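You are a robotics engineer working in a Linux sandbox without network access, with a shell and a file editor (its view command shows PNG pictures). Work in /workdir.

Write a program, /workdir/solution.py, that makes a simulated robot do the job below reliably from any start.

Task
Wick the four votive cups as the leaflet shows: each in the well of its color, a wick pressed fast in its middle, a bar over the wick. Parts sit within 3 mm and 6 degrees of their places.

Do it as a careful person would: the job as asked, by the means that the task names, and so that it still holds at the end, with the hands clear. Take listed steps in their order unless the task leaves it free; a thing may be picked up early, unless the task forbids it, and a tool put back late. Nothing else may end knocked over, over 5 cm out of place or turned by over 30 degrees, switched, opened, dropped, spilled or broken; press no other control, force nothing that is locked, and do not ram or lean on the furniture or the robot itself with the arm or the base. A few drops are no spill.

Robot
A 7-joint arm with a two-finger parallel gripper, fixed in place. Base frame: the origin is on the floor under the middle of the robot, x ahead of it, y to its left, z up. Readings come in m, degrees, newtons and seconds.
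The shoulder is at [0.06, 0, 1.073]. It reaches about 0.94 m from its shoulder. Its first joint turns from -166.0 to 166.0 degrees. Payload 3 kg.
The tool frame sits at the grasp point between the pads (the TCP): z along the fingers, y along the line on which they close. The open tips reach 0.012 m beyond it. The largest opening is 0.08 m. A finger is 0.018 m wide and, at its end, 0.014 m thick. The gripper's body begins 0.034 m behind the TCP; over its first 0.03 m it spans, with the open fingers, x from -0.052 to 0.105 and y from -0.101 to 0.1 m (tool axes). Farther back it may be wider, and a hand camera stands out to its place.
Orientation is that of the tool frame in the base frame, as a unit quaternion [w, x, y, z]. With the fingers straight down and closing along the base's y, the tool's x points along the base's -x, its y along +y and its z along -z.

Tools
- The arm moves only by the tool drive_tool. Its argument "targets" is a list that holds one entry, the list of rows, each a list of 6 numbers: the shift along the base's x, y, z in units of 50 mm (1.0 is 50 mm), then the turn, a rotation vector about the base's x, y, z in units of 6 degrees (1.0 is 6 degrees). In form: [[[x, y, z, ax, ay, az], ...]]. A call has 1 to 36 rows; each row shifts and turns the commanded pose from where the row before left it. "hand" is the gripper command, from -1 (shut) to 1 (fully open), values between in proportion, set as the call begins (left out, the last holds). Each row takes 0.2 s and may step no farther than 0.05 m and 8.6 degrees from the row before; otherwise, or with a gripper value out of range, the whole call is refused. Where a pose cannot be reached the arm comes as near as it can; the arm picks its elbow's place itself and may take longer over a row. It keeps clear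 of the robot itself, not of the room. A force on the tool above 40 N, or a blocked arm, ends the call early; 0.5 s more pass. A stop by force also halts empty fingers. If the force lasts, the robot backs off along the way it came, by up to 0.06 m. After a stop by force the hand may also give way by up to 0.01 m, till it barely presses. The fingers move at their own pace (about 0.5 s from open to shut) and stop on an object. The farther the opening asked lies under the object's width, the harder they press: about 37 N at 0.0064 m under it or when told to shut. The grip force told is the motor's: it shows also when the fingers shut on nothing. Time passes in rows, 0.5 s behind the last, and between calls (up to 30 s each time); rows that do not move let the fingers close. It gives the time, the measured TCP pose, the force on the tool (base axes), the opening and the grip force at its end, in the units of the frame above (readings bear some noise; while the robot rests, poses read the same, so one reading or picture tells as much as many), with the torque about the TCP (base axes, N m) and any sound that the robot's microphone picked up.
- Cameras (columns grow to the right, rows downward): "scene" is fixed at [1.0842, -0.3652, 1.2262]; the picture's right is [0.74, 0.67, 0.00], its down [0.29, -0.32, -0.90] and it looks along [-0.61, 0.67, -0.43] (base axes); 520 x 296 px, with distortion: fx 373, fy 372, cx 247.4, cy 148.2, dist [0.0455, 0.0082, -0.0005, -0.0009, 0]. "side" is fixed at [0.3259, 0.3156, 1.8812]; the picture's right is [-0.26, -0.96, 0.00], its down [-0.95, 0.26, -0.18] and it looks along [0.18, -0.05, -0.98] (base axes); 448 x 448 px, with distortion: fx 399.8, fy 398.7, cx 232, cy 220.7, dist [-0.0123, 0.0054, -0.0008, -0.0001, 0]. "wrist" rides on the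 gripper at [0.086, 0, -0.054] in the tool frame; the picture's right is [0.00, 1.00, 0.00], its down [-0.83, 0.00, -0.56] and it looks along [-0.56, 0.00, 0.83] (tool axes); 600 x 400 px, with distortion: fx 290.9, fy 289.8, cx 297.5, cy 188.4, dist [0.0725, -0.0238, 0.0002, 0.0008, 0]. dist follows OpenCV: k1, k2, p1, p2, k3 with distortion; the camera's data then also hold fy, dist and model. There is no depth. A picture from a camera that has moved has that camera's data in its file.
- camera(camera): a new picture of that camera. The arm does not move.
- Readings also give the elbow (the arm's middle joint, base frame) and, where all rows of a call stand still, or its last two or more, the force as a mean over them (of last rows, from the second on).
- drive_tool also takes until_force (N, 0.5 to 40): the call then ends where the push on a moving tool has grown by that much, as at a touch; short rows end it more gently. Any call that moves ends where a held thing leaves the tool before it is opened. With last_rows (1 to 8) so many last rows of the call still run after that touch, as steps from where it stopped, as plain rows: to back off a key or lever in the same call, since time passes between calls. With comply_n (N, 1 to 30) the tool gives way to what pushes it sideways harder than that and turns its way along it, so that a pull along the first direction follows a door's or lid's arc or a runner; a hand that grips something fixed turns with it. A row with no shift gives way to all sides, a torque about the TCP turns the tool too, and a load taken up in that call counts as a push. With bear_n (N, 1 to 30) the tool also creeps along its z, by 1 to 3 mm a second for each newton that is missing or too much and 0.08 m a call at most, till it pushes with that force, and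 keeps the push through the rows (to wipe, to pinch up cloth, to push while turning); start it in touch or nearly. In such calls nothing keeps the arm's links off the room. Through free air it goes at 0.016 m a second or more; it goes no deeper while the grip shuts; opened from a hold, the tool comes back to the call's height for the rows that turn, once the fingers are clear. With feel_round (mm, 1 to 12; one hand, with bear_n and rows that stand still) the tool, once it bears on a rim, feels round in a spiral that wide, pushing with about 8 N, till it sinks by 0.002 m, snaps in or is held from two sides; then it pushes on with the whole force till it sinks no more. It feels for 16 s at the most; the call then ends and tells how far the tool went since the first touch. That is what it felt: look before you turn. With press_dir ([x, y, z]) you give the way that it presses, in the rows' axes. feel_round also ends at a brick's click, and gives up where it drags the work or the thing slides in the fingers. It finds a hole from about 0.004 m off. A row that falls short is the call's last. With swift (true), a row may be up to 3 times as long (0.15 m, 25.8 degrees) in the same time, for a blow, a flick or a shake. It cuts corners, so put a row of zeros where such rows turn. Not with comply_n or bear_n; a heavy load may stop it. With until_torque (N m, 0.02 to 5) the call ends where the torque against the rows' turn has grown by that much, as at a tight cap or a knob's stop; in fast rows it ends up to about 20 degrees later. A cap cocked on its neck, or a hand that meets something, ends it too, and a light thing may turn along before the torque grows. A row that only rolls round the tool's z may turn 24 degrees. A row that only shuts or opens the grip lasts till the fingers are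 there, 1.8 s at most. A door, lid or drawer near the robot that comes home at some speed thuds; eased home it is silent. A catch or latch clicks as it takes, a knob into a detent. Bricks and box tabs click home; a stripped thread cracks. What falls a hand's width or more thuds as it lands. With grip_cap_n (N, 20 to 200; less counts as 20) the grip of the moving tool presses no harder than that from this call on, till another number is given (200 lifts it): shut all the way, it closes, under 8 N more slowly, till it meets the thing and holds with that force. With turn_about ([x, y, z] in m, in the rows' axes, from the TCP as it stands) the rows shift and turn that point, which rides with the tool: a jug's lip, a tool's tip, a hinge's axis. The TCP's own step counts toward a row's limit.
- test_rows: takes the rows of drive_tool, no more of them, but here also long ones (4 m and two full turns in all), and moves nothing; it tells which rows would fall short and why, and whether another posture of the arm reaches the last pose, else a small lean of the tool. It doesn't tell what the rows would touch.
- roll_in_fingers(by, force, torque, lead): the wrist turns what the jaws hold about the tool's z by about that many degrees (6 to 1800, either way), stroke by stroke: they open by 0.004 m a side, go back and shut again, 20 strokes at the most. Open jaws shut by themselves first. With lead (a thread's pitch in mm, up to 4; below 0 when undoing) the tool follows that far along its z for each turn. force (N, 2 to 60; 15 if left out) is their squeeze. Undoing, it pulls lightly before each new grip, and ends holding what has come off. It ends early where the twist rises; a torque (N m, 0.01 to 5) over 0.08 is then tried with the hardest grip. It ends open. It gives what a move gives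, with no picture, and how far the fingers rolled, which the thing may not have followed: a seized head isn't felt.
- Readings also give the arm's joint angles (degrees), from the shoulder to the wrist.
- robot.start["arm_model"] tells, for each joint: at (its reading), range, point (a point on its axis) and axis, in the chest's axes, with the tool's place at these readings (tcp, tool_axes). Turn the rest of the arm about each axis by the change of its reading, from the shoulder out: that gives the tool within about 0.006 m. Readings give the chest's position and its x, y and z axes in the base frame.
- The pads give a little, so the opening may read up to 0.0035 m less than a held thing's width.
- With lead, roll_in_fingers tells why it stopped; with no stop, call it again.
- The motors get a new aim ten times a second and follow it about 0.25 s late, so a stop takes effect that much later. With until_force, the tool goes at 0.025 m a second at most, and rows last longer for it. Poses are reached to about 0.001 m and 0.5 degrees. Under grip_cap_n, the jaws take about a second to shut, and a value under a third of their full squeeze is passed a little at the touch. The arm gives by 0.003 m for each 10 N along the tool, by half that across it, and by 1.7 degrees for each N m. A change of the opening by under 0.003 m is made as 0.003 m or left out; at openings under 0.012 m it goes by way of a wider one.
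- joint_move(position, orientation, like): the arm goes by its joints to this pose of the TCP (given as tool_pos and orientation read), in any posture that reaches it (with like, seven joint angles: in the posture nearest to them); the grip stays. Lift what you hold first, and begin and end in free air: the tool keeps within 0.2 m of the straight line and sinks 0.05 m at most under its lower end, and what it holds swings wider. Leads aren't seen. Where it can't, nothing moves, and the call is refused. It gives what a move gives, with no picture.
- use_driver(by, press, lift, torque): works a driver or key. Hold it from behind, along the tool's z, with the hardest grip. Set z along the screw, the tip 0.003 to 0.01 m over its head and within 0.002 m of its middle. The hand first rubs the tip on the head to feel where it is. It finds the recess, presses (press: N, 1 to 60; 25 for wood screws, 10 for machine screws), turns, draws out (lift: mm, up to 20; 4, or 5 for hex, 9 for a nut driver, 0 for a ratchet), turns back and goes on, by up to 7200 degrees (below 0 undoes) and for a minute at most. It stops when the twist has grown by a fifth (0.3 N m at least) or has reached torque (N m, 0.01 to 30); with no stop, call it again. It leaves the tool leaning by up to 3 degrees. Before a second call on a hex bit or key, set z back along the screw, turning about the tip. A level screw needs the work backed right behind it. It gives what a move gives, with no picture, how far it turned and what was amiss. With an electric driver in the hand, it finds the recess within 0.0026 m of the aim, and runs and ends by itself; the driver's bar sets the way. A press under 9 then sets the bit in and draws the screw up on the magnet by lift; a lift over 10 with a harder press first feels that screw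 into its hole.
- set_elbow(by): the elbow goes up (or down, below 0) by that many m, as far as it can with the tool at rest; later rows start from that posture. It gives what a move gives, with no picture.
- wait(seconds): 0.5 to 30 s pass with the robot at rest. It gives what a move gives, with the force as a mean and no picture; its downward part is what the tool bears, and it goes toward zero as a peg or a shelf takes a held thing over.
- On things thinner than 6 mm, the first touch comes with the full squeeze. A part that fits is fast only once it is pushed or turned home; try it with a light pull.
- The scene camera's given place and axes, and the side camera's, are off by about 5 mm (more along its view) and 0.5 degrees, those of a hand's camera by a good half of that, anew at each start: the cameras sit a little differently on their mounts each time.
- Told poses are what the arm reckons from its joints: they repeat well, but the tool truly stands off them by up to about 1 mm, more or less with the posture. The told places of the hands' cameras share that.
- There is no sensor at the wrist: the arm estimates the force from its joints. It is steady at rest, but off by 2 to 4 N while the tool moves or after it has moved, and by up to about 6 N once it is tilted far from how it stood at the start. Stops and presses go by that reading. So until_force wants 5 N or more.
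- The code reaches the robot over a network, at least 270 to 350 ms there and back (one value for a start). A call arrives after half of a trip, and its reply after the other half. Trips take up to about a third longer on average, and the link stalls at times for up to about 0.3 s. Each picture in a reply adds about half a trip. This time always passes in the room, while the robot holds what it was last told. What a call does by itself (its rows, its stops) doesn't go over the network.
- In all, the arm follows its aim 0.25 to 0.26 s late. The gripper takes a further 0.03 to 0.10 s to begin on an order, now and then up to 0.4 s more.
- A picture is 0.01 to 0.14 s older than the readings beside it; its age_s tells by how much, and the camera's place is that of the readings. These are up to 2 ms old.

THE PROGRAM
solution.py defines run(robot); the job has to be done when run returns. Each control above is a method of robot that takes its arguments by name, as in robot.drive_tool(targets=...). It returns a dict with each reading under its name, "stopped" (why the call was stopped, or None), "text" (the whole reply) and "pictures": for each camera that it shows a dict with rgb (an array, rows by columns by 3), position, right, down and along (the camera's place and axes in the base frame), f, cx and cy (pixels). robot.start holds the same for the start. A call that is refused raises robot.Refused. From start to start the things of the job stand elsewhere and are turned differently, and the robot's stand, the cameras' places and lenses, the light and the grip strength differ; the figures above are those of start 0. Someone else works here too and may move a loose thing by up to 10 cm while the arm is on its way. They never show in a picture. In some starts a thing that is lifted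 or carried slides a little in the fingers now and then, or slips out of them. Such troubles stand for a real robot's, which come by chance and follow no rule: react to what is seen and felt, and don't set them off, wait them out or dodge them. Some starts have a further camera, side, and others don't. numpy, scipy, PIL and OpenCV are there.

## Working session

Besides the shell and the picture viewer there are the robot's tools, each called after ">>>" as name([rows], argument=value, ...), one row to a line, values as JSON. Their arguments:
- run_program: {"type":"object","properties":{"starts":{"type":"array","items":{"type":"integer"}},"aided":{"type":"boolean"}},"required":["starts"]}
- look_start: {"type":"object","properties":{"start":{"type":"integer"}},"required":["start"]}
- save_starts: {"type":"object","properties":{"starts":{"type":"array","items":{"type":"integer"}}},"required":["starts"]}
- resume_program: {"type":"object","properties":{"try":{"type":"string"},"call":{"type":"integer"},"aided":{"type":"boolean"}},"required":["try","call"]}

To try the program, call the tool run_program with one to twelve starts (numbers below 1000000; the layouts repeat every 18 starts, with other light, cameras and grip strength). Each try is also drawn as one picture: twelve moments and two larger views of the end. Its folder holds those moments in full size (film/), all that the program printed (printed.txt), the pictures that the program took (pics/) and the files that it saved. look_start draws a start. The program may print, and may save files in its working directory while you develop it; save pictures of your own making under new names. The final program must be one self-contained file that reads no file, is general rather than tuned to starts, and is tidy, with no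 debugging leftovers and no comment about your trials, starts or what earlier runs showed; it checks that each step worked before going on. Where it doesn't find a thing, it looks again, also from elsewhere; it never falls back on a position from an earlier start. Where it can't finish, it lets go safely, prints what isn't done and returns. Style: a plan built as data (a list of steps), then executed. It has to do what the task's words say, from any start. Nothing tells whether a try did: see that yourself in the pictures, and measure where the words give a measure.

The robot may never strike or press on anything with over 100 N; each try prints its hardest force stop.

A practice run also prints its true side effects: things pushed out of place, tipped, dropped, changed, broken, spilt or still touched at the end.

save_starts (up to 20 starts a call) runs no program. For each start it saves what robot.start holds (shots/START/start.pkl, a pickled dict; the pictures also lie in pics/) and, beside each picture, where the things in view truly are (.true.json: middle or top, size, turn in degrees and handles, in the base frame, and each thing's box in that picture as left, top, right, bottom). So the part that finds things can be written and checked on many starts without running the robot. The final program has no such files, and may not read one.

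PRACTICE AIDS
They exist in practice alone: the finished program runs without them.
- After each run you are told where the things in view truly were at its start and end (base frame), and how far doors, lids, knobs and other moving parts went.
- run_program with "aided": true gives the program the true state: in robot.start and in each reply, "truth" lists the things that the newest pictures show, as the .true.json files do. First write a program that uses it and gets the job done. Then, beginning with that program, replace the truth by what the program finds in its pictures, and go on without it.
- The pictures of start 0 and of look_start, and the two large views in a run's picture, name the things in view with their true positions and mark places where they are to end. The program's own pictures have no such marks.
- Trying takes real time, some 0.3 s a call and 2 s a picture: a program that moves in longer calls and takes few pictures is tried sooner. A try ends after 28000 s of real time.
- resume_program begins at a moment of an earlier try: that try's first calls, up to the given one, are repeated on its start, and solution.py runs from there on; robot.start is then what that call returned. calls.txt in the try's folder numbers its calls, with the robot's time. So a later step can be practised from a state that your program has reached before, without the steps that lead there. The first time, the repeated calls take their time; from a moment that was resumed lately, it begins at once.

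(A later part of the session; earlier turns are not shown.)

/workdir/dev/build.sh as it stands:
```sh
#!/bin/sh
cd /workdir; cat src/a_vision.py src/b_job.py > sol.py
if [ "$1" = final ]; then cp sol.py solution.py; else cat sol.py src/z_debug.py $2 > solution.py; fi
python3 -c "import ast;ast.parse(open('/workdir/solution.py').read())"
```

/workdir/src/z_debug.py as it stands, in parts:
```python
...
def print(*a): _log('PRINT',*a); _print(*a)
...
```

```bash
cd /workdir; sed -n 720,1010p src/b_job.py; cat src/z_debug.py dev/drop.py dev/judge.py
```

```text
        kind, spread, search, leans = HELD[self.held.kind]
        pose, quality = measure(kind, view, [self.held_pose() + [0, 0, 0, 0, 0, lean] for lean in leans], spread, search)
        if quality < GOOD_FIT:
            self.arm.rise(CRUISE)
            self.check_hold()
            kind = self.held.kind
            self.set_down()
            raise Setback(f"the {kind} does not sit right in the fingers")
        return pose

    def without_bar(self, colour, view):
        return view.without(*[part.surface() for part in self.placed[colour].values() if part.kind == "bar"])

    def measure_rim(self, colour, view):
        pose, quality = measure("rim", self.without_bar(colour, view), pose_at(self.well(colour), SEATED_RIM),
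                                STANDING["cup"], (0.003, 0.003, 0))
        if quality < GOOD_FIT:
            raise Setback(f"the {colour} cup does not show in its well")
        return pose

    def line_up(self, miss_in, tolerance):
        """Get the held part upright and over its aim; miss_in(view, held pose) tells what is left to go."""
        for _ in range(5):
            view = self.look()
            pose = self.measure_held(view)
            miss = level(miss_in(view.without(carry(SURFACES[self.held.kind], pose)), pose))
            righting = np.degrees(np.cross(axes_of(pose)[:, 2], UP))
            if self.held.kind != "wick" and np.linalg.norm(righting) > 1.3:
                self.arm.drive([(np.zeros(3), righting)])
                continue
            if np.linalg.norm(miss) > tolerance / 2:
                self.arm.shift(miss, 0.004)
            if np.linalg.norm(miss) < tolerance:
                break
        return pose

    def let_go(self, colour):
        part, self.held = self.held, None
        self.arm.grip(RELEASE[part.kind])
        part.pose = pose_at(self.well(colour), IN_PLACE[part.kind], self.arm.stance[3] * (part.kind == "bar"))
        self.placed[colour][part.kind] = part

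    def stand_clear(self):
        self.arm.shift(0.03 * UP, 0.006, rest=0)

    def check_seat(self, kind, colour):
        """Make sure that a cup or a bar sits as it should; if not, it counts as loose again. Gives the view."""
        if self.held:
            self.set_down()
        part = self.placed[colour][kind]
        wanted = pose_at(self.well(colour), IN_PLACE[kind], wrap(self.plate.pose[3] + 90, part.pose[3], 180))
        for z in (0.885, 0.87):
            view = self.hover(colour, z)
            wanted[:2] = self.well(colour)[:2]
            seen = view if kind == "bar" else self.without_bar(colour, view)
            pose, quality = measure(kind, seen, wanted, SEATED[kind], (0.003, 0.003, 0))
            off = np.abs(pose - wanted)
            if quality > GOOD_FIT and np.all(off < [0.0025, 0.0025, 0.003, 5, 3, 3]):
                return view
        del self.placed[colour][kind]
        twists = range(-40, 41, 4) if kind == "bar" else [0]
        pose, quality = measure(kind, seen, [wanted + [0, 0, 0.004, twist, 0, 0] for twist in twists], FREE, (0.012, 0.012, 0.005))
        self.mishap = self.well(colour)
        if quality > GOOD_FIT:
            self.loose.append(Part(kind, pose, 1.0, part.colour))
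        raise Setback(f"the {kind} does not sit in its place")

    # The steps

    def survey(self):
        """Find the plate, the leaflet and the parts, and how the camera truly sits."""
        scene = self.arm.robot.start["pictures"]["scene"]
        eye, along = np.array(scene["position"]), np.array(scene["along"])
        middle = azimuth(eye + along * (TABLE - eye[2]) / along[2])
        views, angles = [], []

        def look_round(wanted):
            wanted = [angle for angle in np.clip(wanted, -125, 125) if all(abs(angle - done) > 9 for done in angles)]
            while wanted:
                angle = min(wanted[0], wanted[-1], key=lambda end: abs(end - azimuth(self.arm.place)))
                wanted = [other for other in wanted if abs(other - angle) > 9]
                views.append(self.look_from(stance_at(around(0.56, angle, 1.06), angle, -22)))
                angles.append(angle)

        for width in (20, 50, 110):
            look_round(middle + np.arange(-width, width + 1, 20))
            plate, score = max(map(find_plate, views), key=lambda found: found[1])
            if score > 0.45:
                break
        else:
            raise Setback("the plate is not to be seen")
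        look_round(azimuth(plate) + np.arange(-45, 46, 18))
        leaflet, score = find_leaflet(views, plate)
        if score < 0.5:
            raise Setback("the leaflet is not to be seen")
        self.plate, self.leaflet = Part("plate", plate), Part("leaflet", leaflet)

        views += [self.look_from(self.plate_view(twist)) for twist in (175, 90, 0, -90)]
        whole = [view for view in views if view.shows(posed(PLATE_EDGES, plate)[0]).mean() > 0.5]
        self.mount, self.plate.pose, quality = calibrate(whole, plate)
        for view in views:
            view.remount(self.mount)
        self.slots = read_labels(views, self.plate.pose)
        if quality < 0.7 or len(self.slots) < len(COLOURS):
            raise Setback("the plate's wells and labels cannot be made out")
        self.leaflet.pose = fit(lambda pose: [(view, posed(LEAFLET_EDGES, pose), 0) for view in views], leaflet,
                                [0.006, 0.006, 0, 1, 0, 0], (7, 5, 4, 3, 2, 2))[0] - np.r_[0.004 * unit(leaflet[3] + 90), 0, 0, 0]
        for view in views:
            self.take_stock(view)
        self.search(self.missing(), self.arm.place)
        self.table_marks = np.array([part.pose[:3] for part in self.loose if part.score > 0.75])

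    def plate_view(self, twist):
        """A stance that shows the plate to a hand turned by so much from straight out."""
        outward = azimuth(self.plate.pose)
        for inward in np.arange(0.04, 0.3, 0.02):
            for tilt in (-34, -20, -10, 0) if twist > 135 else (-20, -10, 0):
                stance = raised(facing(self.plate.pose[:3] - inward * unit(outward), 0.26, outward + twist, tilt), 0.93)
                if reachable(stance) and clearance(stance, 0.08, self.leaflet.surface()) > 0.04:
                    return stance
        raise Setback("there is no room to look at the plate")

    def seat_cup(self, colour):
        def miss_in(view, cup):
            self.track_plate(view)
            return self.well(colour) - carry([0, 0, -CUP_HEIGHT], cup)

        if "cup" not in self.placed[colour]:
            self.fetch("cup", colour)
            self.bring(colour, 0.865)
            self.arm.shift(self.well(colour) + (0.014 + CUP_HEIGHT + GRIP_HEIGHT["cup"]) * UP - self.arm.place, 0.015)
            self.check_hold()
            cup = self.line_up(miss_in, 0.0008)
            seated = self.arm.place[2] + SEATED_RIM - cup[2]
            self.arm.ease((seated - 0.001 - self.arm.place[2]) * UP)
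            if self.arm.place[2] > seated + 0.003:
                self.arm.feel_in(10, 4)
            self.check_hold()
            if self.arm.place[2] > seated + 0.003:
                raise Setback("the cup does not go into its well")
            self.let_go(colour)
            self.stand_clear()
        self.check_seat("cup", colour)

    def fix_wick(self, colour):
        if "wick" not in self.placed[colour]:
            self.fetch("wick")
            self.bring(colour, 0.89)
            wick = self.line_up(lambda view, wick: self.measure_rim(colour, view)[:3] - wick[:3], 0.0012)
            self.arm.shift((IN_PLACE["wick"] + 0.016 - wick[2]) * UP, 0.01)
            self.arm.ease(-0.013 * UP)
            self.let_go(colour)
            self.stand_clear()
        self.make_fast(colour, PRESS_FORCES)
        self.pressed.add(colour)

    def make_fast(self, colour, forces):
        """Press the standing wick with one force after another, till it stands a light pull."""
        if self.held:
            self.set_down()
        self.hover(colour, 0.885)
        offset = self.wick_offset(colour)
        self.arm.shift(self.station(colour, 0.86)[:3] - self.arm.place, 0.02, opening=RELEASE["wick"])
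        tip = level(self.measure_rim(colour, self.look())[:3] + offset) + WICK_TIP * UP
        fast = any(self.press_and_pull(colour, tip, force) for force in forces)
        self.stand_clear()
        if not fast:
            raise Setback("the wick does not stand a light pull")

    def press_and_pull(self, colour, tip, force):
        """Pinch the wick's tip, press, lift a little and let go. Tells whether the cup came along.

        A wick that comes up alone is drawn well off the cup's floor, so that the next press starts afresh.
        """
        self.arm.shift(tip + 0.007 * UP - self.arm.place, 0.005, rest=2)
        self.arm.grip(0, 20)
        if self.arm.opening < WICK_WIDTH / 4:
            raise Setback("the wick is not between the fingers")
        before, height, idle = self.without_bar(colour, self.look()), self.arm.place[2], self.arm.push
        for _ in range(10):
            if self.arm.push - idle >= force:
                break
            self.arm.shift(-0.0005 * UP, rest=2)
        self.arm.shift((height + 0.004 - self.arm.place[2]) * UP)
        fast = has_risen(self.measure_rim(colour, before), before, self.without_bar(colour, self.look()))
        if not fast:
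            self.arm.shift(0.01 * UP)
            self.arm.shift((height + 0.0015 - self.arm.place[2]) * UP, 0.004)
        self.arm.grip(RELEASE["wick"])
        return fast

    def wick_offset(self, colour):
        """Where the standing wick's upper end is, from its cup's middle, as seen from either side."""
        station, views, rims = self.station(colour, 0.872), [], []
        for side in (-1, 1):
            self.arm.shift(station[:3] + side * 0.04 * unit(station[3] + 90) - self.arm.place, 0.02)
            views.append(self.look().without(*self.hidden()))
            rims.append(self.measure_rim(colour, views[-1]))

        def model(offset):
            foot = (IN_PLACE["wick"] - SEATED_RIM) * UP
            rod = ROD_END if "bar" in self.placed[colour] else ROD
            return [(view, posed(rod, np.r_[rim[:3] + foot, 0, 0, 0] + offset), WICK_WIDTH) for view, rim in zip(views, rims)]

        offset, quality = fit(model, np.zeros(6), [0.001, 0.001, 0, 0, 1.5, 1.5], (6, 4, 3, 2, 1.5, 1.5))
        if quality < GOOD_FIT:
            raise Setback(f"no wick stands upright in the {colour} cup")
        return level(carry([0, 0, WICK_HEIGHT - 0.015], offset))

    def lay_bar(self, colour):
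        if "bar" not in self.placed[colour]:
            if colour not in self.pressed:
                self.fix_wick(colour)
            self.fetch("bar")
            self.bring(colour, 0.885)
            offset = self.wick_offset(colour)
            self.arm.shift(self.station(colour, 0.872)[:3] - self.arm.place, 0.02, rest=0)
            self.arm.shift(-0.011 * UP, 0.006)
            self.check_hold()
            bar = self.line_up(lambda view, bar: self.measure_rim(colour, view)[:3] + offset - carry([0, 0, -0.007], bar), 0.0005)
            seated = self.arm.place[2] + IN_PLACE["bar"] - bar[2]
            self.arm.ease((seated - self.arm.place[2]) * UP)
            self.check_hold()
            if self.arm.place[2] > seated + 0.002:
                self.pressed.discard(colour)
                raise Setback("the bar does not go down onto the cup")
            self.let_go(colour)
            self.stand_clear()
        view = self.check_seat("bar", colour)
        if fit(lambda pose: [(view, posed(ROD_END, pose), WICK_WIDTH)], self.placed[colour]["wick"].pose,
               [0.001, 0.001, 0, 0, 0, 0])[1] < GOOD_FIT:
            raise Setback("the wick does not show above the bar")

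    def review(self, colour):
        """Make sure that the wick is still fast under its bar, and that bar and cup still sit as they should."""
        self.lay_bar(colour)
        self.make_fast(colour, (0, *PRESS_FORCES))
        self.check_seat("bar", colour)
        self.check_seat("cup", colour)

    def withdraw(self):
        if self.held:
            self.set_down()
        self.arm.rise(CRUISE)
        angle = azimuth(self.arm.place)
        self.travel(stance_at(around(0.5, angle, 1.05), angle, -10), 0.08)

    def break_off(self):
        """After a setback: let go of anything that is not being carried, and get clear."""
        if not self.held and self.arm.opening < RELEASE["wick"] / 2:
            self.arm.grip(RELEASE["bar"])
        self.arm.rise(CRUISE)


# ------------------------------------------------------------------------------------------------------------ the plan

@dataclass
class Step:
    name: str
    action: object
    arguments: tuple = ()
    needs: tuple = ()


PLAN = [
    Step("survey of the table", Job.survey),
    *[Step(f"{c} cup", Job.seat_cup, (c,), ("survey of the table",)) for c in COLOURS],
    *[Step(f"wick in the {c} cup", Job.fix_wick, (c,), (f"{c} cup",)) for c in COLOURS],
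    *[Step(f"bar on the {c} cup", Job.lay_bar, (c,), (f"wick in the {c} cup",)) for c in COLOURS],
    *[Step(f"last look at the {c} cup", Job.review, (c,), (f"bar on the {c} cup",)) for c in COLOURS[::-1]],
    Step("withdrawal of the hand", Job.withdraw),
]
ATTEMPTS = 4


def run(robot):
    job, done = Job(robot), set()
    for step in PLAN:
        for _ in range(ATTEMPTS * done.issuperset(step.needs)):
            try:
                step.action(job, *step.arguments)
                done.add(step.name)
                break
            except (Setback, robot.Refused) as setback:
                print(f"{step.name}: {setback}")
                job.break_off()
    undone = [step.name for step in PLAN if step.name not in done]
    print("Not done: " + ", ".join(undone) if undone else "All four cups are wicked.")


# ---- dev logging
import functools as _ft, json as _json, time as _time, traceback as _tb
np.set_printoptions(precision=4,suppress=True,linewidth=200)
_f=open('out.txt','w'); _S={'t':0,'n':0,'truth':None,'d':0}; _L=[]; _A=[]
def _log(*a): _f.write('%6.1f #%d '%(_S['t'],_S['n'])+'  '*_S['d']+' '.join(map(str,a))+'\n'); _f.flush()
_print=print
def print(*a): _log('PRINT',*a); _print(*a)
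def _s(x):
    if isinstance(x,Part): return f'<{x.kind} {x.colour or ""} {np.round(x.pose[:4],4)} l{x.pose[4]:.0f} p{x.pose[5]:.0f} s{x.score:.2f} m{x.misses}{"?"*x.doubtful}>'
    if isinstance(x,Grip): return f'<g {x.turned}{x.skew:+} t{x.tilt}{x.tipping:+} h{x.hold} w{x.width}>'
    if isinstance(x,np.ndarray): return str(np.round(x,4)) if x.size<10 else 'arr'
    if isinstance(x,(tuple,list)): return '('+','.join(map(_s,x))+')' if len(x)<8 else 'list'
    if isinstance(x,(float,np.floating)): return '%.4f'%x
    return str(x) if isinstance(x,(str,int,bool,np.bool_,type(None))) else ''
def _wrap(cls,name,enter=False):
    f=getattr(cls,name)
    @_ft.wraps(f)
    def g(self,*a,**k):
        if enter: _log('>',name,*map(_s,a))
        _S['d']+=enter
        try: r=f(self,*a,**k)
        finally: _S['d']-=enter
        if not enter or r is not None: _log('<' if enter else '=',name,*(() if enter else map(_s,a)),'->',_s(r))
        return r
    setattr(cls,name,g)
for _n in('survey','seat_cup','fix_wick','lay_bar','search','find_plate_again','set_down','approach','check_seat','press_and_pull','line_up','wick_offset'): _wrap(Job,_n,True)
for _n in('pick_up','free_spot'): _wrap(Job,_n)
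_wrap(Arm,'regroup'); _wrap(Arm,'feel_in')
for _st in PLAN: _st.action=getattr(Job,_st.action.__name__)
def _near(kind,p):
    ts=[t for t in _S['truth'] or [] if kind.split()[-1].replace('rim','cup') in t['name']]
    if not ts: return ''
    t=min(ts,key=lambda t:apart(t['centre'],p)); z=t['foot_top_z'][kind!='wick']
    return 'err %s tilt %s'%(np.round((p[:3]-[*t['centre'][:2],z])*1000,1),t['tilt'])
_measure=measure
def measure(kind,view,guess,spread,*a):
    p,q=_measure(kind,view,guess,spread,*a); guess=np.atleast_2d(guess)[0]; view=np.atleast_1d(view)[0]
    if not _S.get('quiet'): _log('m',kind,'q%.2f'%q,'d',np.round((p-guess)*[1e3,1e3,1e3,1,1,1],1),'tool',np.round((p[:3]-view.tool)@view.tool_axes*1000,1) if apart(p,view.tool)<0.05 else '',_near(kind,p))
    return p,q
_cal=calibrate
def calibrate(v,p):
    r=_cal(v,p); _log('calibrate',len(v),_s(r)); _json.dump(r[0].tolist(),open('mount.json','w')); return r
_ts=Job.take_stock
def _take(self,view):
    b=set(map(id,self.loose)); old=list(self.loose); _ts(self,view)
    new=[p for p in self.loose if id(p) not in b]; gone=[p for p in old if p not in self.loose]
    if new or gone: _log('stock +',*map(_s,new),'-',*map(_s,gone))
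Job.take_stock=_take
_ex=Job.examine; _rec=recognise
def recognise(kind,views,*a):
    _S['quiet']=1; t=_time.process_time(); p,q=_rec(kind,views,*a); _S['quiet']=0; m=Part(kind,p).middle
    ts=[t for t in _S['truth'] or [] if kind in t['name']]; tr=min(ts,key=lambda t:apart(t['centre'],m)) if ts else None
    _log('recognise',_s(Part(kind,p,q)),'mid',_s(m),'truth',tr and (tr['centre'],tr['tilt']),'cpu %.1f'%(_time.process_time()-t)); return p,q
def _examine(self,part):
    _log('examine',_s(part)); _ex(self,part)
Job.examine=_examine
class _Late(BaseException): pass
_CAP=[1700]
class _R:
    def __init__(s,r): s.r=r; s.start=r.start; s.Refused=r.Refused; s.last=r.start
    def __getattr__(s,n):
        def f(**k):
            if _S['t']>_CAP[0]: raise _Late()
            l=getattr(s.r,n)(**k); _S['n']+=1; _S['t']=l.get('time_s',_S['t'])
            if 'truth' in l and n=='camera': _S['truth']=l['truth']
            if n=='camera': _L.append(dict(tag='x',n=_S['n'],truth=l.get('truth'),**{q:s.last[q] for q in('time_s','tool_pos','orientation','opening','joint angles')})); _json.dump(_L,open('log.json','w'))
            elif 'tool_pos' in l: s.last=l
            if n=='drive_tool':
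                _S['aim']=_S.get('aim',np.array(s.start['tool_pos']))+0.05*np.sum(k['targets'][0],0)[:3]; e=np.array(l['tool_pos'])-_S['aim']
                _A.append([_S['n'],*np.round(e*1000,1),*np.round(50*np.sum(k['targets'][0],0)[:3],1),len(k['targets'][0]),int(bool(l['stopped']) or 'short' in l['text']),l['force'][2]])
            if l.get('stopped') or n=='joint_move' or 'short' in l.get('text',''): _S['aim']=np.array(l['tool_pos'])
            odd=[x for x in l.get('text','').split('\n') if any(w in x for w in('heard','short','left','leav'))]
            if l.get('stopped') or odd: _log('STOP',l.get('stopped'),odd,l.get('tool_pos'),l.get('force'),l.get('opening'),l.get('joint angles'))
            return l
        return f
_run=run
def run(robot):
    try: _run(_R(robot))
    except _Late: print('TIME CAP')
    except Exception: _log(_tb.format_exc()); _print(_tb.format_exc()[-600:])
    _log('end'); _json.dump(np.array(_A).tolist(),open('aim.json','w'))


# ---- bench: deliberately dropped parts, no pressing
_CAP[0]=1300
_rng=np.random.default_rng(int(_time.time()*1e6)%2**31); _N={'cup':0,'wick':0,'bar':0}
Job.make_fast=lambda self,c,f: None
PLAN[:]=[s for s in PLAN if 'last look' not in s.name]
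_bring=Job.bring
def _drop(j,tag):
    a=j.arm; k=j.held.kind; a.drive([],rest=3,opening=0.08); _log('DROP',tag,k,_s(a.stance)); a.grip(0); j.check_hold()
def _bring2(self,c,z):
    k=self.held.kind; _N[k]+=1; a=self.arm
    if _N[k]==2:
        way=self.route(self.station(c,z)); way=[w for w in way if not self.on_plate(w[:3],0.07)][:int(_rng.uniform(6,14))] or way[:6]
        a.follow(way); s=raised(a.stance,0.9)
        for t in _rng.permutation([-1,1]):
            e=stance_at(s,s[3],t*_rng.uniform(*{'cup':(55,70),'wick':(40,65),'bar':(40,65)}[k]))
            if all(map(reachable,sweep(s,e))) and clearance(e,0.08,self.obstacles())>0.02: a.follow(sweep(a.stance,s)+sweep(s,e)); break
        if k=='bar':
            a.drive([(np.zeros(3),unit(a.stance[3])*_rng.choice([-22,22]))])
        _drop(self,'topple')
    _bring(self,c,z)
def _hover2(self,c,z):
    if self.held and _N[self.held.kind]==4 and self.ready():
        _N[self.held.kind]+=1; way=self.route(self.station(c,z)); d=_rng.uniform(0.005,0.09)
        self.arm.follow([w for i,w in enumerate(way) if i==0 or apart(w,self.well(c))>d]); _drop(self,'plate')
    return _hover(self,c,z)
_hover=Job.hover; Job.bring=_bring2; Job.hover=_hover2


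# ---- after the job: log the true end state, then tip every cup to see whether its wick is fast
def _tn(name,p):
    ts=sorted((t for t in _S['truth'] if name in t['name']),key=lambda t:apart(t['centre'],p)); return ts[0] if ts else None
_pp=Job.press_and_pull
def _pp2(self,c,tip,force):
    n=len(_L); r=_pp(self,c,tip,force); z=[next((t['foot_top_z'][0] for t in l['truth'] if c in t['name']),None) for l in _L[n:]]
    _log('PULL',c,'bar' in self.placed[c],force,r,z); return r
Job.press_and_pull=_pp2
def tip(j,a,c):
    j.hover(c,0.885); w=level(j.well(c)); wk=_tn('wick',w); b=_tn('bar',w); cu=_tn('cup',w); end=[cu['name'],cu['centre'],cu['tilt'],wk['centre'],wk['tilt'],b['centre'],b['tilt']]
    a.shift(w+0.85*UP-a.place,0.02,opening=0.072); a.shift(w+0.805*UP-a.place,0.01); a.grip(0); a.shift(0.02*UP,0.005); a.rise(0.95); j.placed[c].clear()
    az=azimuth(j.plate.pose)-75; s=stance_at(around(0.45,az,1.05),az+90); a.follow(j.route(s)+sweep(s,stance_at(s,az+90,-108))); j.look()
    cu=_tn(c,a.place); wk=_tn('wick',a.place); held=a.opening>0.04
    ok=bool(cu and wk and abs(cu['tilt']-wk['tilt'])<2 and abs(np.linalg.norm(np.subtract(cu['centre'],wk['centre']))-0.0175)<0.002)
    r=[c,ok,held,cu and [cu['tilt'],cu['centre']],wk and [wk['tilt'],wk['centre']],end]; a.follow(sweep(a.stance,s),0.08); return r
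_J=[]; _ji=Job.__init__
def _init(self,r): _ji(self,r); _J.append(self)
Job.__init__=_init
_job=_run
def _run(robot):
    _job(robot); j=_J[0]; out=open('trials.txt','w'); _log('JOB END')
    for c in COLOURS:
        if len(j.placed[c])==3:
            try: out.write(_json.dumps(tip(j,j.arm,c))+'\n'); out.flush()
            except Setback as e: print('judge',e); j.break_off()
```

```bash
cd /workdir; cp src/a_vision.py dev/a_vision_v5.py; cp src/b_job.py dev/b_job_v5.py; sh dev/build.sh x dev/judge.py
```

```text
(no output)
```

>>> run_program(starts=[132,133,134,135,136,137,138,139,140,141], aided=true)

```text
start 132: the program ran to its end; ended at 1192 s after 713 calls; force stops 0; side effects: vt wick1 on the floor; vt bar1 on the floor; vt wick2 on the floor; vt bar2 on the floor; vt cup blue on the floor; vt wick3 on the floor; picture: runs/046_start132/film.png
truly, at the start (base frame, m): pouring plate middle [0.263, 0.59, 0.75], turned 83.0 degrees; white votive cup middle [-0.205, 0.556, 0.766], turned -34.0 degrees; votive wick middle [0.433, 0.571, 0.777], turned -24.0 degrees; centering bar middle [0.119, 0.645, 0.747], turned -75.0 degrees; green votive cup middle [-0.121, 0.665, 0.766], turned -124.0 degrees; votive wick middle [0.381, 0.567, 0.777], turned -9.0 degrees; centering bar middle [0.437, 0.503, 0.747], turned 90.0 degrees; blue votive cup middle [-0.089, 0.494, 0.766], turned 103.0 degrees; votive wick middle [0.401, 0.728, 0.777], turned -13.0 degrees; centering bar middle [0.439, 0.629, 0.747], turned 12.0 degrees; red votive cup middle [0.007, 0.52, 0.766], turned -14.0 degrees; votive wick middle [0.453, 0.674, 0.777], turned 20.0 degrees; centering bar middle [0.55, 0.481, 0.747], turned 44.0 degrees; leaflet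 middle [0.104, 0.893, 0.873], turned -3.0 degrees
truly, at the end (base frame, m): pouring plate middle [0.263, 0.59, 0.75], turned 83.0 degrees; white votive cup middle [-3.202, -11.84, -59.976], turned -66.0 degrees; votive wick middle [0.521, 0.262, 0.005], turned -175.0 degrees; centering bar middle [0.553, -0.31, 0.007], turned 117.0 degrees; green votive cup middle [-5.204, -11.824, -59.99], turned -160.0 degrees; votive wick middle [0.489, 0.084, 0.044], turned -106.0 degrees; centering bar middle [0.647, 0.055, 0.007], turned -178.0 degrees; blue votive cup middle [0.49, 0.084, 0.026], turned -33.0 degrees; votive wick middle [0.572, -0.143, 0.041], turned 151.0 degrees; centering bar middle [0.398, -0.002, 0.007], turned 44.0 degrees; red votive cup middle [-9.203, -11.824, -59.987], turned -11.0 degrees; votive wick middle [0.487, -0.23, 0.038], turned 89.0 degrees; centering bar middle [0.434, 0.04, 0.007], turned 117.0 degrees
truly, parts that move: blue mailer right inner wall turns from 90 (shut) to 0 (open) degrees: 0 at the start, 0 to 0 on the way, 0 at the end
All four cups are wicked.

start 133: the program ran to its end; ended at 1193 s after 704 calls; force stops 0; side effects: vt wick1 on the floor; vt bar1 on the floor; vt cup green on the floor; vt wick2 on the floor; vt bar2 on the floor; vt cup blue on the floor; picture: runs/046_start133/film.png
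truly, at the start (base frame, m): pouring plate middle [0.511, 0.427, 0.75], turned -45.0 degrees; white votive cup middle [0.393, 0.386, 0.766], turned -175.0 degrees; votive wick middle [0.703, 0.414, 0.777], turned -35.0 degrees; centering bar middle [0.681, 0.462, 0.747], turned -117.0 degrees; green votive cup middle [0.547, 0.564, 0.766], turned -4.0 degrees; votive wick middle [0.697, 0.285, 0.777], turned -52.0 degrees; centering bar middle [0.635, 0.204, 0.747], turned -75.0 degrees; blue votive cup middle [0.434, 0.716, 0.766], turned -163.0 degrees; votive wick middle [0.721, 0.335, 0.777], turned -59.0 degrees; centering bar middle [0.658, 0.088, 0.747], turned -101.0 degrees; red votive cup middle [0.164, 0.624, 0.766], turned 100.0 degrees; votive wick middle [0.707, 0.222, 0.777], turned -13.0 degrees; centering bar middle [0.756, 0.136, 0.747], turned 46.0 degrees
truly, at the end (base frame, m): pouring plate middle [0.511, 0.427, 0.75], turned -45.0 degrees; white votive cup middle [-10.656, -5.996, -59.998], turned 129.0 degrees; votive wick middle [0.109, -0.578, 0.005], turned 93.0 degrees; centering bar middle [0.661, -0.181, 0.007], turned 30.0 degrees; green votive cup middle [0.166, -0.513, 0.028], turned -62.0 degrees; votive wick middle [0.425, -0.073, 0.005], turned -9.0 degrees; centering bar middle [0.539, -0.735, 0.007], turned 139.0 degrees; blue votive cup middle [0.321, -0.313, 0.028], turned 75.0 degrees; votive wick middle [0.582, -0.365, 0.005], turned 63.0 degrees; centering bar middle [0.467, -0.493, 0.008], turned -147.0 degrees; red votive cup middle [-14.904, -1.747, -59.999], turned 139.0 degrees; votive wick middle [0.382, -0.919, 0.005], turned 142.0 degrees; centering bar middle [0.728, -0.148, 0.007], turned 59.0 degrees
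truly, parts that move: blue mailer right inner wall turns from 90 (shut) to 0 (open) degrees: 0 at the start, 0 to 0 on the way, 0 at the end
All four cups are wicked.

start 134: the program ran to its end; ended at 1570 s after 972 calls; force stops 0; side effects: vt cup white on the floor; vt wick1 on the floor; vt bar1 on the floor; vt wick2 on the floor; vt bar2 on the floor; vt cup blue on the floor; picture: runs/046_start134/film.png
truly, at the start (base frame, m): pouring plate middle [0.069, 0.605, 0.75], turned 32.0 degrees; white votive cup middle [-0.237, 0.749, 0.766], turned 44.0 degrees; votive wick middle [0.255, 0.78, 0.777], turned -15.0 degrees; centering bar middle [0.282, 0.592, 0.747], turned 106.0 degrees; green votive cup middle [-0.187, 0.563, 0.766], turned -122.0 degrees; votive wick middle [0.311, 0.759, 0.777], turned -25.0 degrees; centering bar middle [0.319, 0.481, 0.747], turned 119.0 degrees; blue votive cup middle [-0.305, 0.489, 0.766], turned 6.0 degrees; votive wick middle [0.388, 0.803, 0.777], turned -4.0 degrees; centering bar middle [0.366, 0.565, 0.747], turned -38.0 degrees; red votive cup middle [-0.272, 0.654, 0.766], turned 6.0 degrees; votive wick middle [0.365, 0.706, 0.777], turned -20.0 degrees; centering bar middle [0.463, 0.595, 0.747], turned -104.0 degrees
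truly, at the end (base frame, m): pouring plate middle [0.069, 0.605, 0.75], turned 32.0 degrees; white votive cup middle [0.501, -0.1, 0.027], turned 57.0 degrees; votive wick middle [0.75, -0.189, 0.005], turned -65.0 degrees; centering bar middle [0.446, 0.092, 0.017], turned -100.0 degrees; green votive cup middle [-5.293, -11.874, -59.993], turned -121.0 degrees; votive wick middle [0.502, -0.076, 0.005], turned -150.0 degrees; centering bar middle [0.457, -0.026, 0.008], turned -72.0 degrees; blue votive cup middle [0.68, -0.199, 0.028], turned 101.0 degrees; votive wick middle [0.423, 0.101, 0.014], turned 82.0 degrees; centering bar middle [0.853, -0.357, 0.007], turned 87.0 degrees; red votive cup middle [0.256, 0.076, 0.028], turned -165.0 degrees; votive wick middle [0.487, -0.09, 0.027], turned 57.0 degrees; centering bar middle [0.8, -0.288, 0.008], turned -115.0 degrees
truly, parts that move: blue mailer right inner wall turns from 90 (shut) to 0 (open) degrees: 0 at the start, 0 to 0 on the way, 0 at the end
last look at the red cup: the wick does not stand a light pull
last look at the green cup: the wick does not stand a light pull
All four cups are wicked.

start 135: the program ran to its end; ended at 1099 s after 676 calls; force stops 0; side effects: vt wick1 on the floor; vt bar1 on the floor; vt cup green on the floor; vt wick2 on the floor; vt bar2 on the floor; vt wick3 on the floor; picture: runs/046_start135/film.png
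truly, at the start (base frame, m): pouring plate middle [0.341, 0.551, 0.75], turned -161.0 degrees; white votive cup middle [0.154, 0.75, 0.766], turned -28.0 degrees; votive wick middle [0.504, 0.486, 0.777], turned -151.0 degrees; centering bar middle [0.376, 0.355, 0.747], turned 65.0 degrees; green votive cup middle [0.094, 0.622, 0.766], turned 23.0 degrees; votive wick middle [0.515, 0.337, 0.777], turned -25.0 degrees; centering bar middle [0.435, 0.27, 0.747], turned 16.0 degrees; blue votive cup middle [0.034, 0.758, 0.766], turned 179.0 degrees; votive wick middle [0.572, 0.466, 0.777], turned -63.0 degrees; centering bar middle [0.635, 0.51, 0.747], turned -13.0 degrees; red votive cup middle [0.289, 0.768, 0.766], turned -89.0 degrees; votive wick middle [0.545, 0.304, 0.777], turned 144.0 degrees; centering bar middle [0.5, 0.245, 0.747], turned -162.0 degrees
truly, at the end (base frame, m): pouring plate middle [0.341, 0.551, 0.75], turned -161.0 degrees; white votive cup middle [-10.884, -5.844, -59.997], turned -14.0 degrees; votive wick middle [0.894, -0.228, 0.005], turned 60.0 degrees; centering bar middle [0.621, 0.051, 0.007], turned 69.0 degrees; green votive cup middle [0.498, 0.126, 0.028], turned 124.0 degrees; votive wick middle [0.501, -0.146, 0.055], turned 14.0 degrees; centering bar middle [0.501, 0.017, 0.008], turned 151.0 degrees; blue votive cup middle [-13.713, -3.015, -60.005], turned 171.0 degrees; votive wick middle [0.507, -0.23, 0.005], turned -110.0 degrees; centering bar middle [0.894, 0.019, 0.007], turned 169.0 degrees; red votive cup middle [0.502, -0.146, 0.037], turned -82.0 degrees; votive wick middle [0.471, -0.011, 0.009], turned -48.0 degrees; centering bar middle [0.499, -0.146, 0.065], turned -101.0 degrees
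truly, parts that move: blue mailer right inner wall turns from 90 (shut) to 0 (open) degrees: 0 at the start, 0 to 0 on the way, 0 at the end
All four cups are wicked.

start 136: the program ran to its end; ended at 1177 s after 696 calls; force stops 0; side effects: vt cup white on the floor; vt wick1 on the floor; vt cup green on the floor; vt wick2 on the floor; vt bar2 on the floor; vt wick3 on the floor; picture: runs/046_start136/film.png
truly, at the start (base frame, m): pouring plate middle [0.378, 0.42, 0.75], turned -124.0 degrees; white votive cup middle [0.3, 0.601, 0.766], turned -44.0 degrees; votive wick middle [0.499, 0.205, 0.777], turned 46.0 degrees; centering bar middle [0.595, 0.359, 0.747], turned 33.0 degrees; green votive cup middle [0.2, 0.558, 0.766], turned -153.0 degrees; votive wick middle [0.579, 0.263, 0.777], turned -54.0 degrees; centering bar middle [0.65, 0.314, 0.747], turned 119.0 degrees; blue votive cup middle [0.199, 0.716, 0.766], turned 154.0 degrees; votive wick middle [0.709, 0.206, 0.777], turned -15.0 degrees; centering bar middle [0.603, 0.178, 0.747], turned -58.0 degrees; red votive cup middle [0.442, 0.266, 0.766], turned -133.0 degrees; votive wick middle [0.769, 0.123, 0.777], turned -105.0 degrees; centering bar middle [0.564, 0.029, 0.747], turned -166.0 degrees
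truly, at the end (base frame, m): pouring plate middle [0.378, 0.42, 0.75], turned -124.0 degrees; white votive cup middle [0.352, -0.938, 0.026], turned -75.0 degrees; votive wick middle [0.572, -0.52, 0.005], turned 54.0 degrees; centering bar middle [0.445, -1.161, 0.107], turned 144.0 degrees; green votive cup middle [0.156, -0.253, 0.026], turned 102.0 degrees; votive wick middle [0.381, -0.058, 0.005], turned 1.0 degrees; centering bar middle [0.203, 0.455, 0.007], turned -36.0 degrees; blue votive cup middle [-13.568, -3.229, -59.995], turned 157.0 degrees; votive wick middle [0.517, -0.127, 0.006], turned -55.0 degrees; centering bar middle [-0.404, -0.645, 0.308], turned 1.0 degrees; red votive cup middle [0.022, -0.273, 0.028], turned 119.0 degrees; votive wick middle [0.294, -0.757, 0.005], turned 108.0 degrees; centering bar middle [1.21, -1.442, 0.007], turned 72.0 degrees
truly, parts that move: blue mailer right inner wall turns from 90 (shut) to 0 (open) degrees: 0 at the start, 0 to 0 on the way, 0 at the end
last look at the red cup: the wick does not stand a light pull
All four cups are wicked.

start 137: the program ran to its end; ended at 1701 s after 1193 calls; force stops 0; side effects: vt wick2 is still touched; picture: runs/046_start137/film.png
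truly, at the start (base frame, m): pouring plate middle [0.128, 0.572, 0.75], turned -6.0 degrees; white votive cup middle [-0.07, 0.416, 0.766], turned -59.0 degrees; votive wick middle [0.335, 0.539, 0.777], turned 8.0 degrees; centering bar middle [0.312, 0.434, 0.747], turned -142.0 degrees; green votive cup middle [-0.122, 0.599, 0.766], turned -139.0 degrees; votive wick middle [0.413, 0.54, 0.777], turned -149.0 degrees; centering bar middle [0.369, 0.45, 0.747], turned 90.0 degrees; blue votive cup middle [-0.252, 0.621, 0.766], turned 95.0 degrees; votive wick middle [0.385, 0.703, 0.777], turned 5.0 degrees; centering bar middle [0.475, 0.659, 0.747], turned -62.0 degrees; red votive cup middle [0.131, 0.432, 0.766], turned -148.0 degrees; votive wick middle [0.394, 0.629, 0.777], turned 15.0 degrees; centering bar middle [0.476, 0.377, 0.747], turned 91.0 degrees
truly, at the end (base frame, m): pouring plate middle [0.128, 0.572, 0.75], turned -6.0 degrees; white votive cup middle [0.002, 0.598, 0.778], turned -80.0 degrees; votive wick middle [0.258, 0.568, 0.795], turned 84.0 degrees; centering bar middle [0.175, 0.58, 0.806], turned -95.0 degrees; green votive cup middle [0.087, 0.587, 0.778], turned -85.0 degrees; votive wick middle [0.088, 0.587, 0.796], turned -96.0 degrees; centering bar middle [0.259, 0.569, 0.806], turned 89.0 degrees; blue votive cup middle [0.173, 0.58, 0.778], turned 59.0 degrees; votive wick middle [0.174, 0.58, 0.795], turned 18.0 degrees; centering bar middle [0.088, 0.587, 0.806], turned -94.0 degrees; red votive cup middle [0.258, 0.57, 0.778], turned -138.0 degrees; votive wick middle [0.002, 0.597, 0.795], turned 22.0 degrees; centering bar middle [0.003, 0.597, 0.806], turned 85.0 degrees; leaflet middle [0.125, 0.81,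 0.873], turned 8.0 degrees
truly, parts that move: blue mailer right inner wall turns from 90 (shut) to 0 (open) degrees: 0 at the start, 0 to 0 on the way, 0 at the end
last look at the red cup: the wick does not stand a light pull
last look at the red cup: the wick does not stand a light pull
last look at the red cup: the wick does not stand a light pull
last look at the red cup: the wick does not stand a light pull
last look at the blue cup: the wick does not stand a light pull
last look at the blue cup: the bar does not sit in its place
last look at the blue cup: the bar does not sit in its place
last look at the blue cup: the bar does not sit in its place
TIME CAP

start 138: the program ran to its end; ended at 1374 s after 831 calls; force stops 0; side effects: vt cup white on the floor; vt wick1 on the floor; vt bar1 on the floor; vt wick2 on the floor; vt bar2 on the floor; vt cup blue on the floor; picture: runs/046_start138/film.png
truly, at the start (base frame, m): pouring plate middle [0.016, 0.619, 0.75], turned -79.0 degrees; white votive cup middle [-0.274, 0.671, 0.766], turned 143.0 degrees; votive wick middle [0.155, 0.679, 0.777], turned 160.0 degrees; centering bar middle [0.272, 0.582, 0.747], turned -15.0 degrees; green votive cup middle [-0.153, 0.483, 0.766], turned 32.0 degrees; votive wick middle [0.261, 0.635, 0.777], turned 6.0 degrees; centering bar middle [0.25, 0.496, 0.747], turned 56.0 degrees; blue votive cup middle [-0.309, 0.47, 0.766], turned -48.0 degrees; votive wick middle [0.317, 0.661, 0.777], turned 14.0 degrees; centering bar middle [0.345, 0.546, 0.747], turned 102.0 degrees; red votive cup middle [-0.169, 0.577, 0.766], turned -145.0 degrees; votive wick middle [0.362, 0.657, 0.777], turned -164.0 degrees; centering bar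 middle [0.437, 0.592, 0.747], turned 46.0 degrees
truly, at the end (base frame, m): pouring plate middle [0.016, 0.619, 0.75], turned -79.0 degrees; white votive cup middle [0.712, -0.544, 0.027], turned -44.0 degrees; votive wick middle [0.699, -0.557, 0.029], turned -44.0 degrees; centering bar middle [0.345, -0.159, 0.008], turned -125.0 degrees; green votive cup middle [-5.308, -11.826, -59.993], turned 29.0 degrees; votive wick middle [0.524, 0.097, 0.037], turned -85.0 degrees; centering bar middle [0.523, 0.097, 0.009], turned -123.0 degrees; blue votive cup middle [0.398, 0.073, 0.028], turned -1.0 degrees; votive wick middle [0.433, 0.13, 0.007], turned 51.0 degrees; centering bar middle [0.137, 0.491, 0.008], turned -69.0 degrees; red votive cup middle [0.457, 0.108, 0.028], turned -133.0 degrees; votive wick middle [0.398, 0.091, 0.029], turned -1.0 degrees; centering bar middle [0.36, -0.407, 0.037], turned -96.0 degrees
truly, parts that move: blue mailer right inner wall turns from 90 (shut) to 0 (open) degrees: 0 at the start, 0 to 0 on the way, 0 at the end
wick in the white cup: the wick does not stand a light pull
All four cups are wicked.

start 139: the program ran to its end; ended at 1104 s after 651 calls; force stops 0; side effects: vt wick1 on the floor; vt bar1 on the floor; vt cup green on the floor; vt wick2 on the floor; vt bar2 on the floor; vt cup blue on the floor; picture: runs/046_start139/film.png
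truly, at the start (base frame, m): pouring plate middle [0.431, 0.484, 0.75], turned 46.0 degrees; white votive cup middle [0.168, 0.582, 0.766], turned -126.0 degrees; votive wick middle [0.69, 0.404, 0.777], turned 168.0 degrees; centering bar middle [0.506, 0.363, 0.747], turned 65.0 degrees; green votive cup middle [0.248, 0.5, 0.766], turned -122.0 degrees; votive wick middle [0.739, 0.222, 0.777], turned -13.0 degrees; centering bar middle [0.743, 0.372, 0.747], turned -162.0 degrees; blue votive cup middle [0.381, 0.763, 0.766], turned 67.0 degrees; votive wick middle [0.631, 0.27, 0.777], turned -73.0 degrees; centering bar middle [0.625, 0.121, 0.747], turned 78.0 degrees; red votive cup middle [0.286, 0.645, 0.766], turned -47.0 degrees; votive wick middle [0.722, 0.114, 0.777], turned -175.0 degrees; centering bar middle [0.773, 0.152, 0.747], turned 175.0 degrees; sealed travel tin middle [0.049, 0.785, 0.75], turned -45.0 degrees
truly, at the end (base frame, m): pouring plate middle [0.431, 0.484, 0.75], turned 46.0 degrees; white votive cup middle [-10.665, -5.989, -59.992], turned -160.0 degrees; votive wick middle [0.008, -0.501, 0.005], turned -48.0 degrees; centering bar middle [0.78, -0.213, 0.008], turned 149.0 degrees; green votive cup middle [0.153, -0.635, 0.034], turned -74.0 degrees; votive wick middle [0.494, -0.225, 0.017], turned 117.0 degrees; centering bar middle [0.216, -0.581, 0.008], turned 157.0 degrees; blue votive cup middle [0.017, -0.854, 0.028], turned 178.0 degrees; votive wick middle [0.628, -0.168, 0.005], turned -103.0 degrees; centering bar middle [-0.031, -0.466, 0.008], turned -60.0 degrees; red votive cup middle [-14.908, -1.745, -59.994], turned -34.0 degrees; votive wick middle [0.046, -0.453, 0.005], turned -170.0 degrees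; centering bar middle [0.648, -0.354, 0.009], turned 134.0 degrees
truly, parts that move: blue mailer right inner wall turns from 90 (shut) to 0 (open) degrees: 0 at the start, 0 to 0 on the way, 0 at the end
All four cups are wicked.

start 140: the program ran to its end; ended at 1294 s after 763 calls; force stops 0; side effects: vt bar1 on the floor; vt wick2 on the floor; vt bar2 on the floor; vt wick3 on the floor; vt bar3 on the floor; vt cup red on the floor; picture: runs/046_start140/film.png
truly, at the start (base frame, m): pouring plate middle [0.314, 0.509, 0.75], turned -94.0 degrees; white votive cup middle [0.055, 0.381, 0.766], turned -141.0 degrees; votive wick middle [0.48, 0.561, 0.777], turned -14.0 degrees; centering bar middle [0.466, 0.478, 0.747], turned -43.0 degrees; green votive cup middle [0.126, 0.502, 0.766], turned -54.0 degrees; votive wick middle [0.519, 0.601, 0.777], turned -11.0 degrees; centering bar middle [0.593, 0.513, 0.747], turned 83.0 degrees; blue votive cup middle [-0.115, 0.622, 0.766], turned 120.0 degrees; votive wick middle [0.607, 0.696, 0.777], turned -14.0 degrees; centering bar middle [0.548, 0.409, 0.747], turned 85.0 degrees; red votive cup middle [-0.06, 0.371, 0.766], turned -66.0 degrees; votive wick middle [0.718, 0.456, 0.777], turned 4.0 degrees; centering bar middle [0.639, 0.372, 0.747], turned 51.0 degrees
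truly, at the end (base frame, m): pouring plate middle [0.314, 0.509, 0.75], turned -94.0 degrees; white votive cup middle [-3.054, -11.923, -59.996], turned -176.0 degrees; votive wick middle [0.171, 0.042, 0.051], turned -148.0 degrees; centering bar middle [0.577, -0.047, 0.007], turned 58.0 degrees; green votive cup middle [-5.05, -11.923, -59.997], turned -16.0 degrees; votive wick middle [0.375, -0.228, 0.005], turned 131.0 degrees; centering bar middle [0.443, 0.041, 0.007], turned -176.0 degrees; blue votive cup middle [-7.05, -11.925, -59.987], turned 104.0 degrees; votive wick middle [2.206, 0.324, 0.028], turned -50.0 degrees; centering bar middle [0.472, -0.175, 0.008], turned 97.0 degrees; red votive cup middle [2.193, 0.313, 0.027], turned -50.0 degrees; votive wick middle [0.391, -0.475, 0.005], turned -9.0 degrees; centering bar middle [0.28, 0.066, 0.009], turned 54.0 degrees
truly, parts that move: blue mailer right inner wall turns from 90 (shut) to 0 (open) degrees: 0 at the start, 0 to 0 on the way, 0 at the end
wick in the red cup: the arm does not get where it should
wick in the red cup: the wick slipped out of the fingers
bar on the white cup: the wick does not show above the bar
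bar on the white cup: the wick does not show above the bar
last look at the white cup: the wick does not show above the bar
last look at the white cup: the wick does not stand a light pull
All four cups are wicked.

start 141: the program ran to its end; ended at 1705 s after 1043 calls; force stops 0; side effects: vt wick1 on the floor; vt wick2 on the floor; vt bar2 on the floor; vt cup blue on the floor; vt wick3 on the floor; vt bar3 on the floor; picture: runs/046_start141/film.png
truly, at the start (base frame, m): pouring plate middle [0.232, 0.592, 0.75], turned -4.0 degrees; white votive cup middle [0.232, 0.45, 0.766], turned -153.0 degrees; votive wick middle [0.452, 0.592, 0.777], turned -13.0 degrees; centering bar middle [0.318, 0.74, 0.747], turned 49.0 degrees; green votive cup middle [-0.201, 0.566, 0.766], turned 82.0 degrees; votive wick middle [0.498, 0.616, 0.777], turned 16.0 degrees; centering bar middle [0.518, 0.549, 0.747], turned 121.0 degrees; blue votive cup middle [-0.076, 0.729, 0.766], turned 24.0 degrees; votive wick middle [0.608, 0.652, 0.777], turned -11.0 degrees; centering bar middle [0.54, 0.435, 0.747], turned 88.0 degrees; red votive cup middle [0.117, 0.429, 0.766], turned 116.0 degrees; votive wick middle [0.653, 0.628, 0.777], turned -140.0 degrees; centering bar middle [0.645, 0.471, 0.747], turned 131.0 degrees
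truly, at the end (base frame, m): pouring plate middle [0.232, 0.592, 0.75], turned -4.0 degrees; votive wick middle [0.562, 0.004, 0.005], turned -99.0 degrees; centering bar middle [0.509, -0.007, 1.047], turned -102.0 degrees; green votive cup middle [-5.105, -11.872, -60.001], turned -4.0 degrees; votive wick middle [0.532, 0.179, 0.008], turned 48.0 degrees; centering bar middle [0.516, 0.195, 0.008], turned -141.0 degrees; blue votive cup middle [0.359, -0.286, 0.027], turned 31.0 degrees; votive wick middle [0.367, -0.301, 0.028], turned 31.0 degrees; centering bar middle [0.718, 0.0, 0.008], turned 78.0 degrees; red votive cup middle [0.509, -0.036, 1.058], turned -152.0 degrees; votive wick middle [0.508, -0.019, 1.052], turned -12.0 degrees; centering bar middle [0.469, 0.689, 0.007], turned -88.0 degrees
truly, parts that move: blue mailer right inner wall turns from 90 (shut) to 0 (open) degrees: 0 at the start, 0 to 0 on the way, 0 at the end
wick in the green cup: the wick slipped out of the fingers
last look at the green cup: the wick does not stand a light pull
last look at the green cup: the wick does not stand a light pull
last look at the green cup: the wick does not stand a light pull
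All four cups are wicked.
TIME CAP
```

```bash
cd /workdir; for s in 132 133 134 135 136 137 138 139 140 141; do echo "== $s"; grep "JOB END" runs/046_start$s/out.txt; python3 - <<E
import json,os
p='runs/046_start$s/trials.txt'
if os.path.exists(p):
    for l in open(p):
        r=json.loads(l); print(r[0],'fast' if r[1] else 'LOOSE','held',r[2],r[3] and r[3][0],r[4] and r[4][0])
E
grep PULL runs/046_start$s/out.txt | awk '{printf "%s%s:%s%s ", substr($4,1,1), ($5=="True"?"B":""), $6, ($7=="True"?"+":"-")}'; echo; done
```

```text
== 132
1073.6 #670 JOB END
white fast held True 104 104
green fast held True 107 107
blue fast held True 108 108
red fast held True 104 104
w:1.2+ g:1.2- g:1.2+ b:1.2+ r:1.2- r:1.2- r:2- r:1.2+ rB:0- rB:1.2+ bB:0- bB:1.2+ gB:0- gB:1.2- gB:1.2- gB:2- gB:1.2- gB:2- gB:1.2- gB:3+ wB:0- wB:1.2- wB:1.2- wB:2- wB:1.2- wB:2- wB:1.2- wB:3+ 
== 133
1075.3 #661 JOB END
white fast held True 107 107
green fast held True 107 107
blue fast held True 109 109
red fast held True 108 108
w:1.2- w:1.2- w:2+ g:1.2- g:1.2+ b:1.2+ r:1.2- r:1.2- r:2+ rB:0- rB:1.2- rB:1.2+ bB:0- bB:1.2- bB:1.2+ gB:0- gB:1.2+ wB:0- wB:1.2- wB:1.2- wB:2- wB:1.2- wB:2- wB:1.2- wB:3- wB:1.2+ 
== 134
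1452.7 #928 JOB END
white fast held True 108 108
green LOOSE held True 107 106
blue fast held True 108 108
red fast held True 108 108
w:1.2+ g:1.2+ b:1.2+ r:1.2- r:1.2- r:2+ rB:0- rB:1.2- rB:1.2- rB:2- rB:1.2- rB:2- rB:1.2- rB:3- rB:1.2- rB:2- rB:5- rB:0- rB:1.2+ bB:0- bB:1.2- bB:1.2- bB:2+ gB:0- gB:1.2- gB:1.2- gB:2- gB:1.2- gB:2- gB:1.2- gB:3- gB:1.2- gB:2- gB:5- gB:0- gB:1.2- gB:1.2- gB:2- gB:1.2- gB:2- gB:1.2- gB:3- gB:1.2- gB:2- gB:5+ wB:0- wB:1.2+ 
== 135
 984.1 #632 JOB END
white fast held True 108 108
green fast held True 108 108
blue fast held True 108 108
red LOOSE held True 108 72
w:1.2+ g:1.2- g:1.2- g:2- g:1.2+ b:1.2- b:1.2- b:2- b:1.2- b:2- b:1.2+ r:1.2+ rB:0- rB:1.2+ bB:0+ gB:0- gB:1.2- gB:1.2- gB:2- gB:1.2- gB:2- gB:1.2- gB:3- gB:1.2+ wB:0- wB:1.2+ 
== 136
1063.5 #655 JOB END
white fast held True 107 107
green fast held True 108 108
blue fast held True 107 107
red fast held True 108 108
w:1.2- w:1.2+ g:1.2+ b:1.2- b:1.2+ r:1.2+ rB:0- rB:1.2- rB:1.2- rB:2- rB:1.2- rB:2- rB:1.2- rB:3- rB:1.2- rB:2- rB:5- rB:0- rB:1.2+ bB:0- bB:1.2- bB:1.2+ gB:0- gB:1.2- gB:1.2- gB:2+ wB:0- wB:1.2+ 
== 137
w:1.2+ g:1.2- g:1.2- g:2- g:1.2+ b:1.2+ r:1.2- r:1.2+ rB:0- rB:1.2- rB:1.2- rB:2- rB:1.2- rB:2- rB:1.2- rB:3- rB:1.2- rB:2- rB:5- rB:0- rB:1.2- rB:1.2- rB:2- rB:1.2- rB:2- rB:1.2- rB:3- rB:1.2- rB:2- rB:5- rB:0- rB:1.2- rB:1.2- rB:2- rB:1.2- rB:2- rB:1.2- rB:3- rB:1.2- rB:2- rB:5- rB:0- rB:1.2- rB:1.2- rB:2- rB:1.2- rB:2- rB:1.2- rB:3- rB:1.2- rB:2- rB:5- bB:0- bB:1.2- bB:1.2- bB:2- bB:1.2- bB:2- bB:1.2- bB:3- bB:1.2- bB:2- bB:5- gB:0- gB:1.2- gB:1.2- gB:2- gB:1.2- 
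== 138
1256.6 #789 JOB END
white fast held True 108 108
green fast held True 108 108
blue fast held True 108 108
red fast held True 107 107
w:1.2- w:1.2- w:2- w:1.2- w:2- w:1.2- w:3- w:1.2- w:2- w:5- w:1.2- w:1.2- w:2- w:1.2- w:2+ g:1.2+ b:1.2+ r:1.2+ rB:0- rB:1.2- rB:1.2- rB:2- rB:1.2- rB:2- rB:1.2+ bB:0- bB:1.2- bB:1.2- bB:2- bB:1.2+ gB:0- gB:1.2- gB:1.2- gB:2- gB:1.2- gB:2- gB:1.2+ wB:0- wB:1.2- wB:1.2- wB:2- wB:1.2+ 
== 139
 986.4 #608 JOB END
white fast held True 108 108
green fast held True 108 108
blue fast held True 107 107
red fast held True 108 108
w:1.2- w:1.2+ g:1.2- g:1.2- g:2- g:1.2- g:2+ b:1.2- b:1.2- b:2- b:1.2- b:2- b:1.2+ r:1.2- r:1.2- r:2+ rB:0- rB:1.2+ bB:0- bB:1.2+ gB:0+ wB:0- wB:1.2+ 
== 140
1180.8 #721 JOB END
white fast held True 108 108
green fast held True 108 108
blue fast held True 108 108
red fast held True 108 108
w:1.2+ g:1.2+ b:1.2- b:1.2+ r:1.2+ rB:0+ bB:0+ gB:0- gB:1.2- gB:1.2+ wB:0- wB:1.2- wB:1.2- wB:2- wB:1.2- wB:2- wB:1.2- wB:3- wB:1.2- wB:2- wB:5- wB:0- wB:1.2- wB:1.2- wB:2- wB:1.2- wB:2+ 
== 141
1593.4 #1002 JOB END
white fast held True 108 108
green fast held True 107 107
blue fast held True 108 108
w:1.2- w:1.2- w:2- w:1.2- w:2- w:1.2- w:3- w:1.2+ g:1.2+ b:1.2+ r:1.2- r:1.2+ rB:0- rB:1.2+ bB:0+ gB:0- gB:1.2- gB:1.2- gB:2- gB:1.2- gB:2- gB:1.2- gB:3- gB:1.2- gB:2- gB:5- gB:0- gB:1.2- gB:1.2- gB:2- gB:1.2- gB:2- gB:1.2- gB:3- gB:1.2- gB:2- gB:5- gB:0- gB:1.2- gB:1.2- gB:2- gB:1.2- gB:2- gB:1.2- gB:3- gB:1.2- gB:2- gB:5- gB:0- gB:1.2- gB:1.2- gB:2+ wB:0+ 
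```

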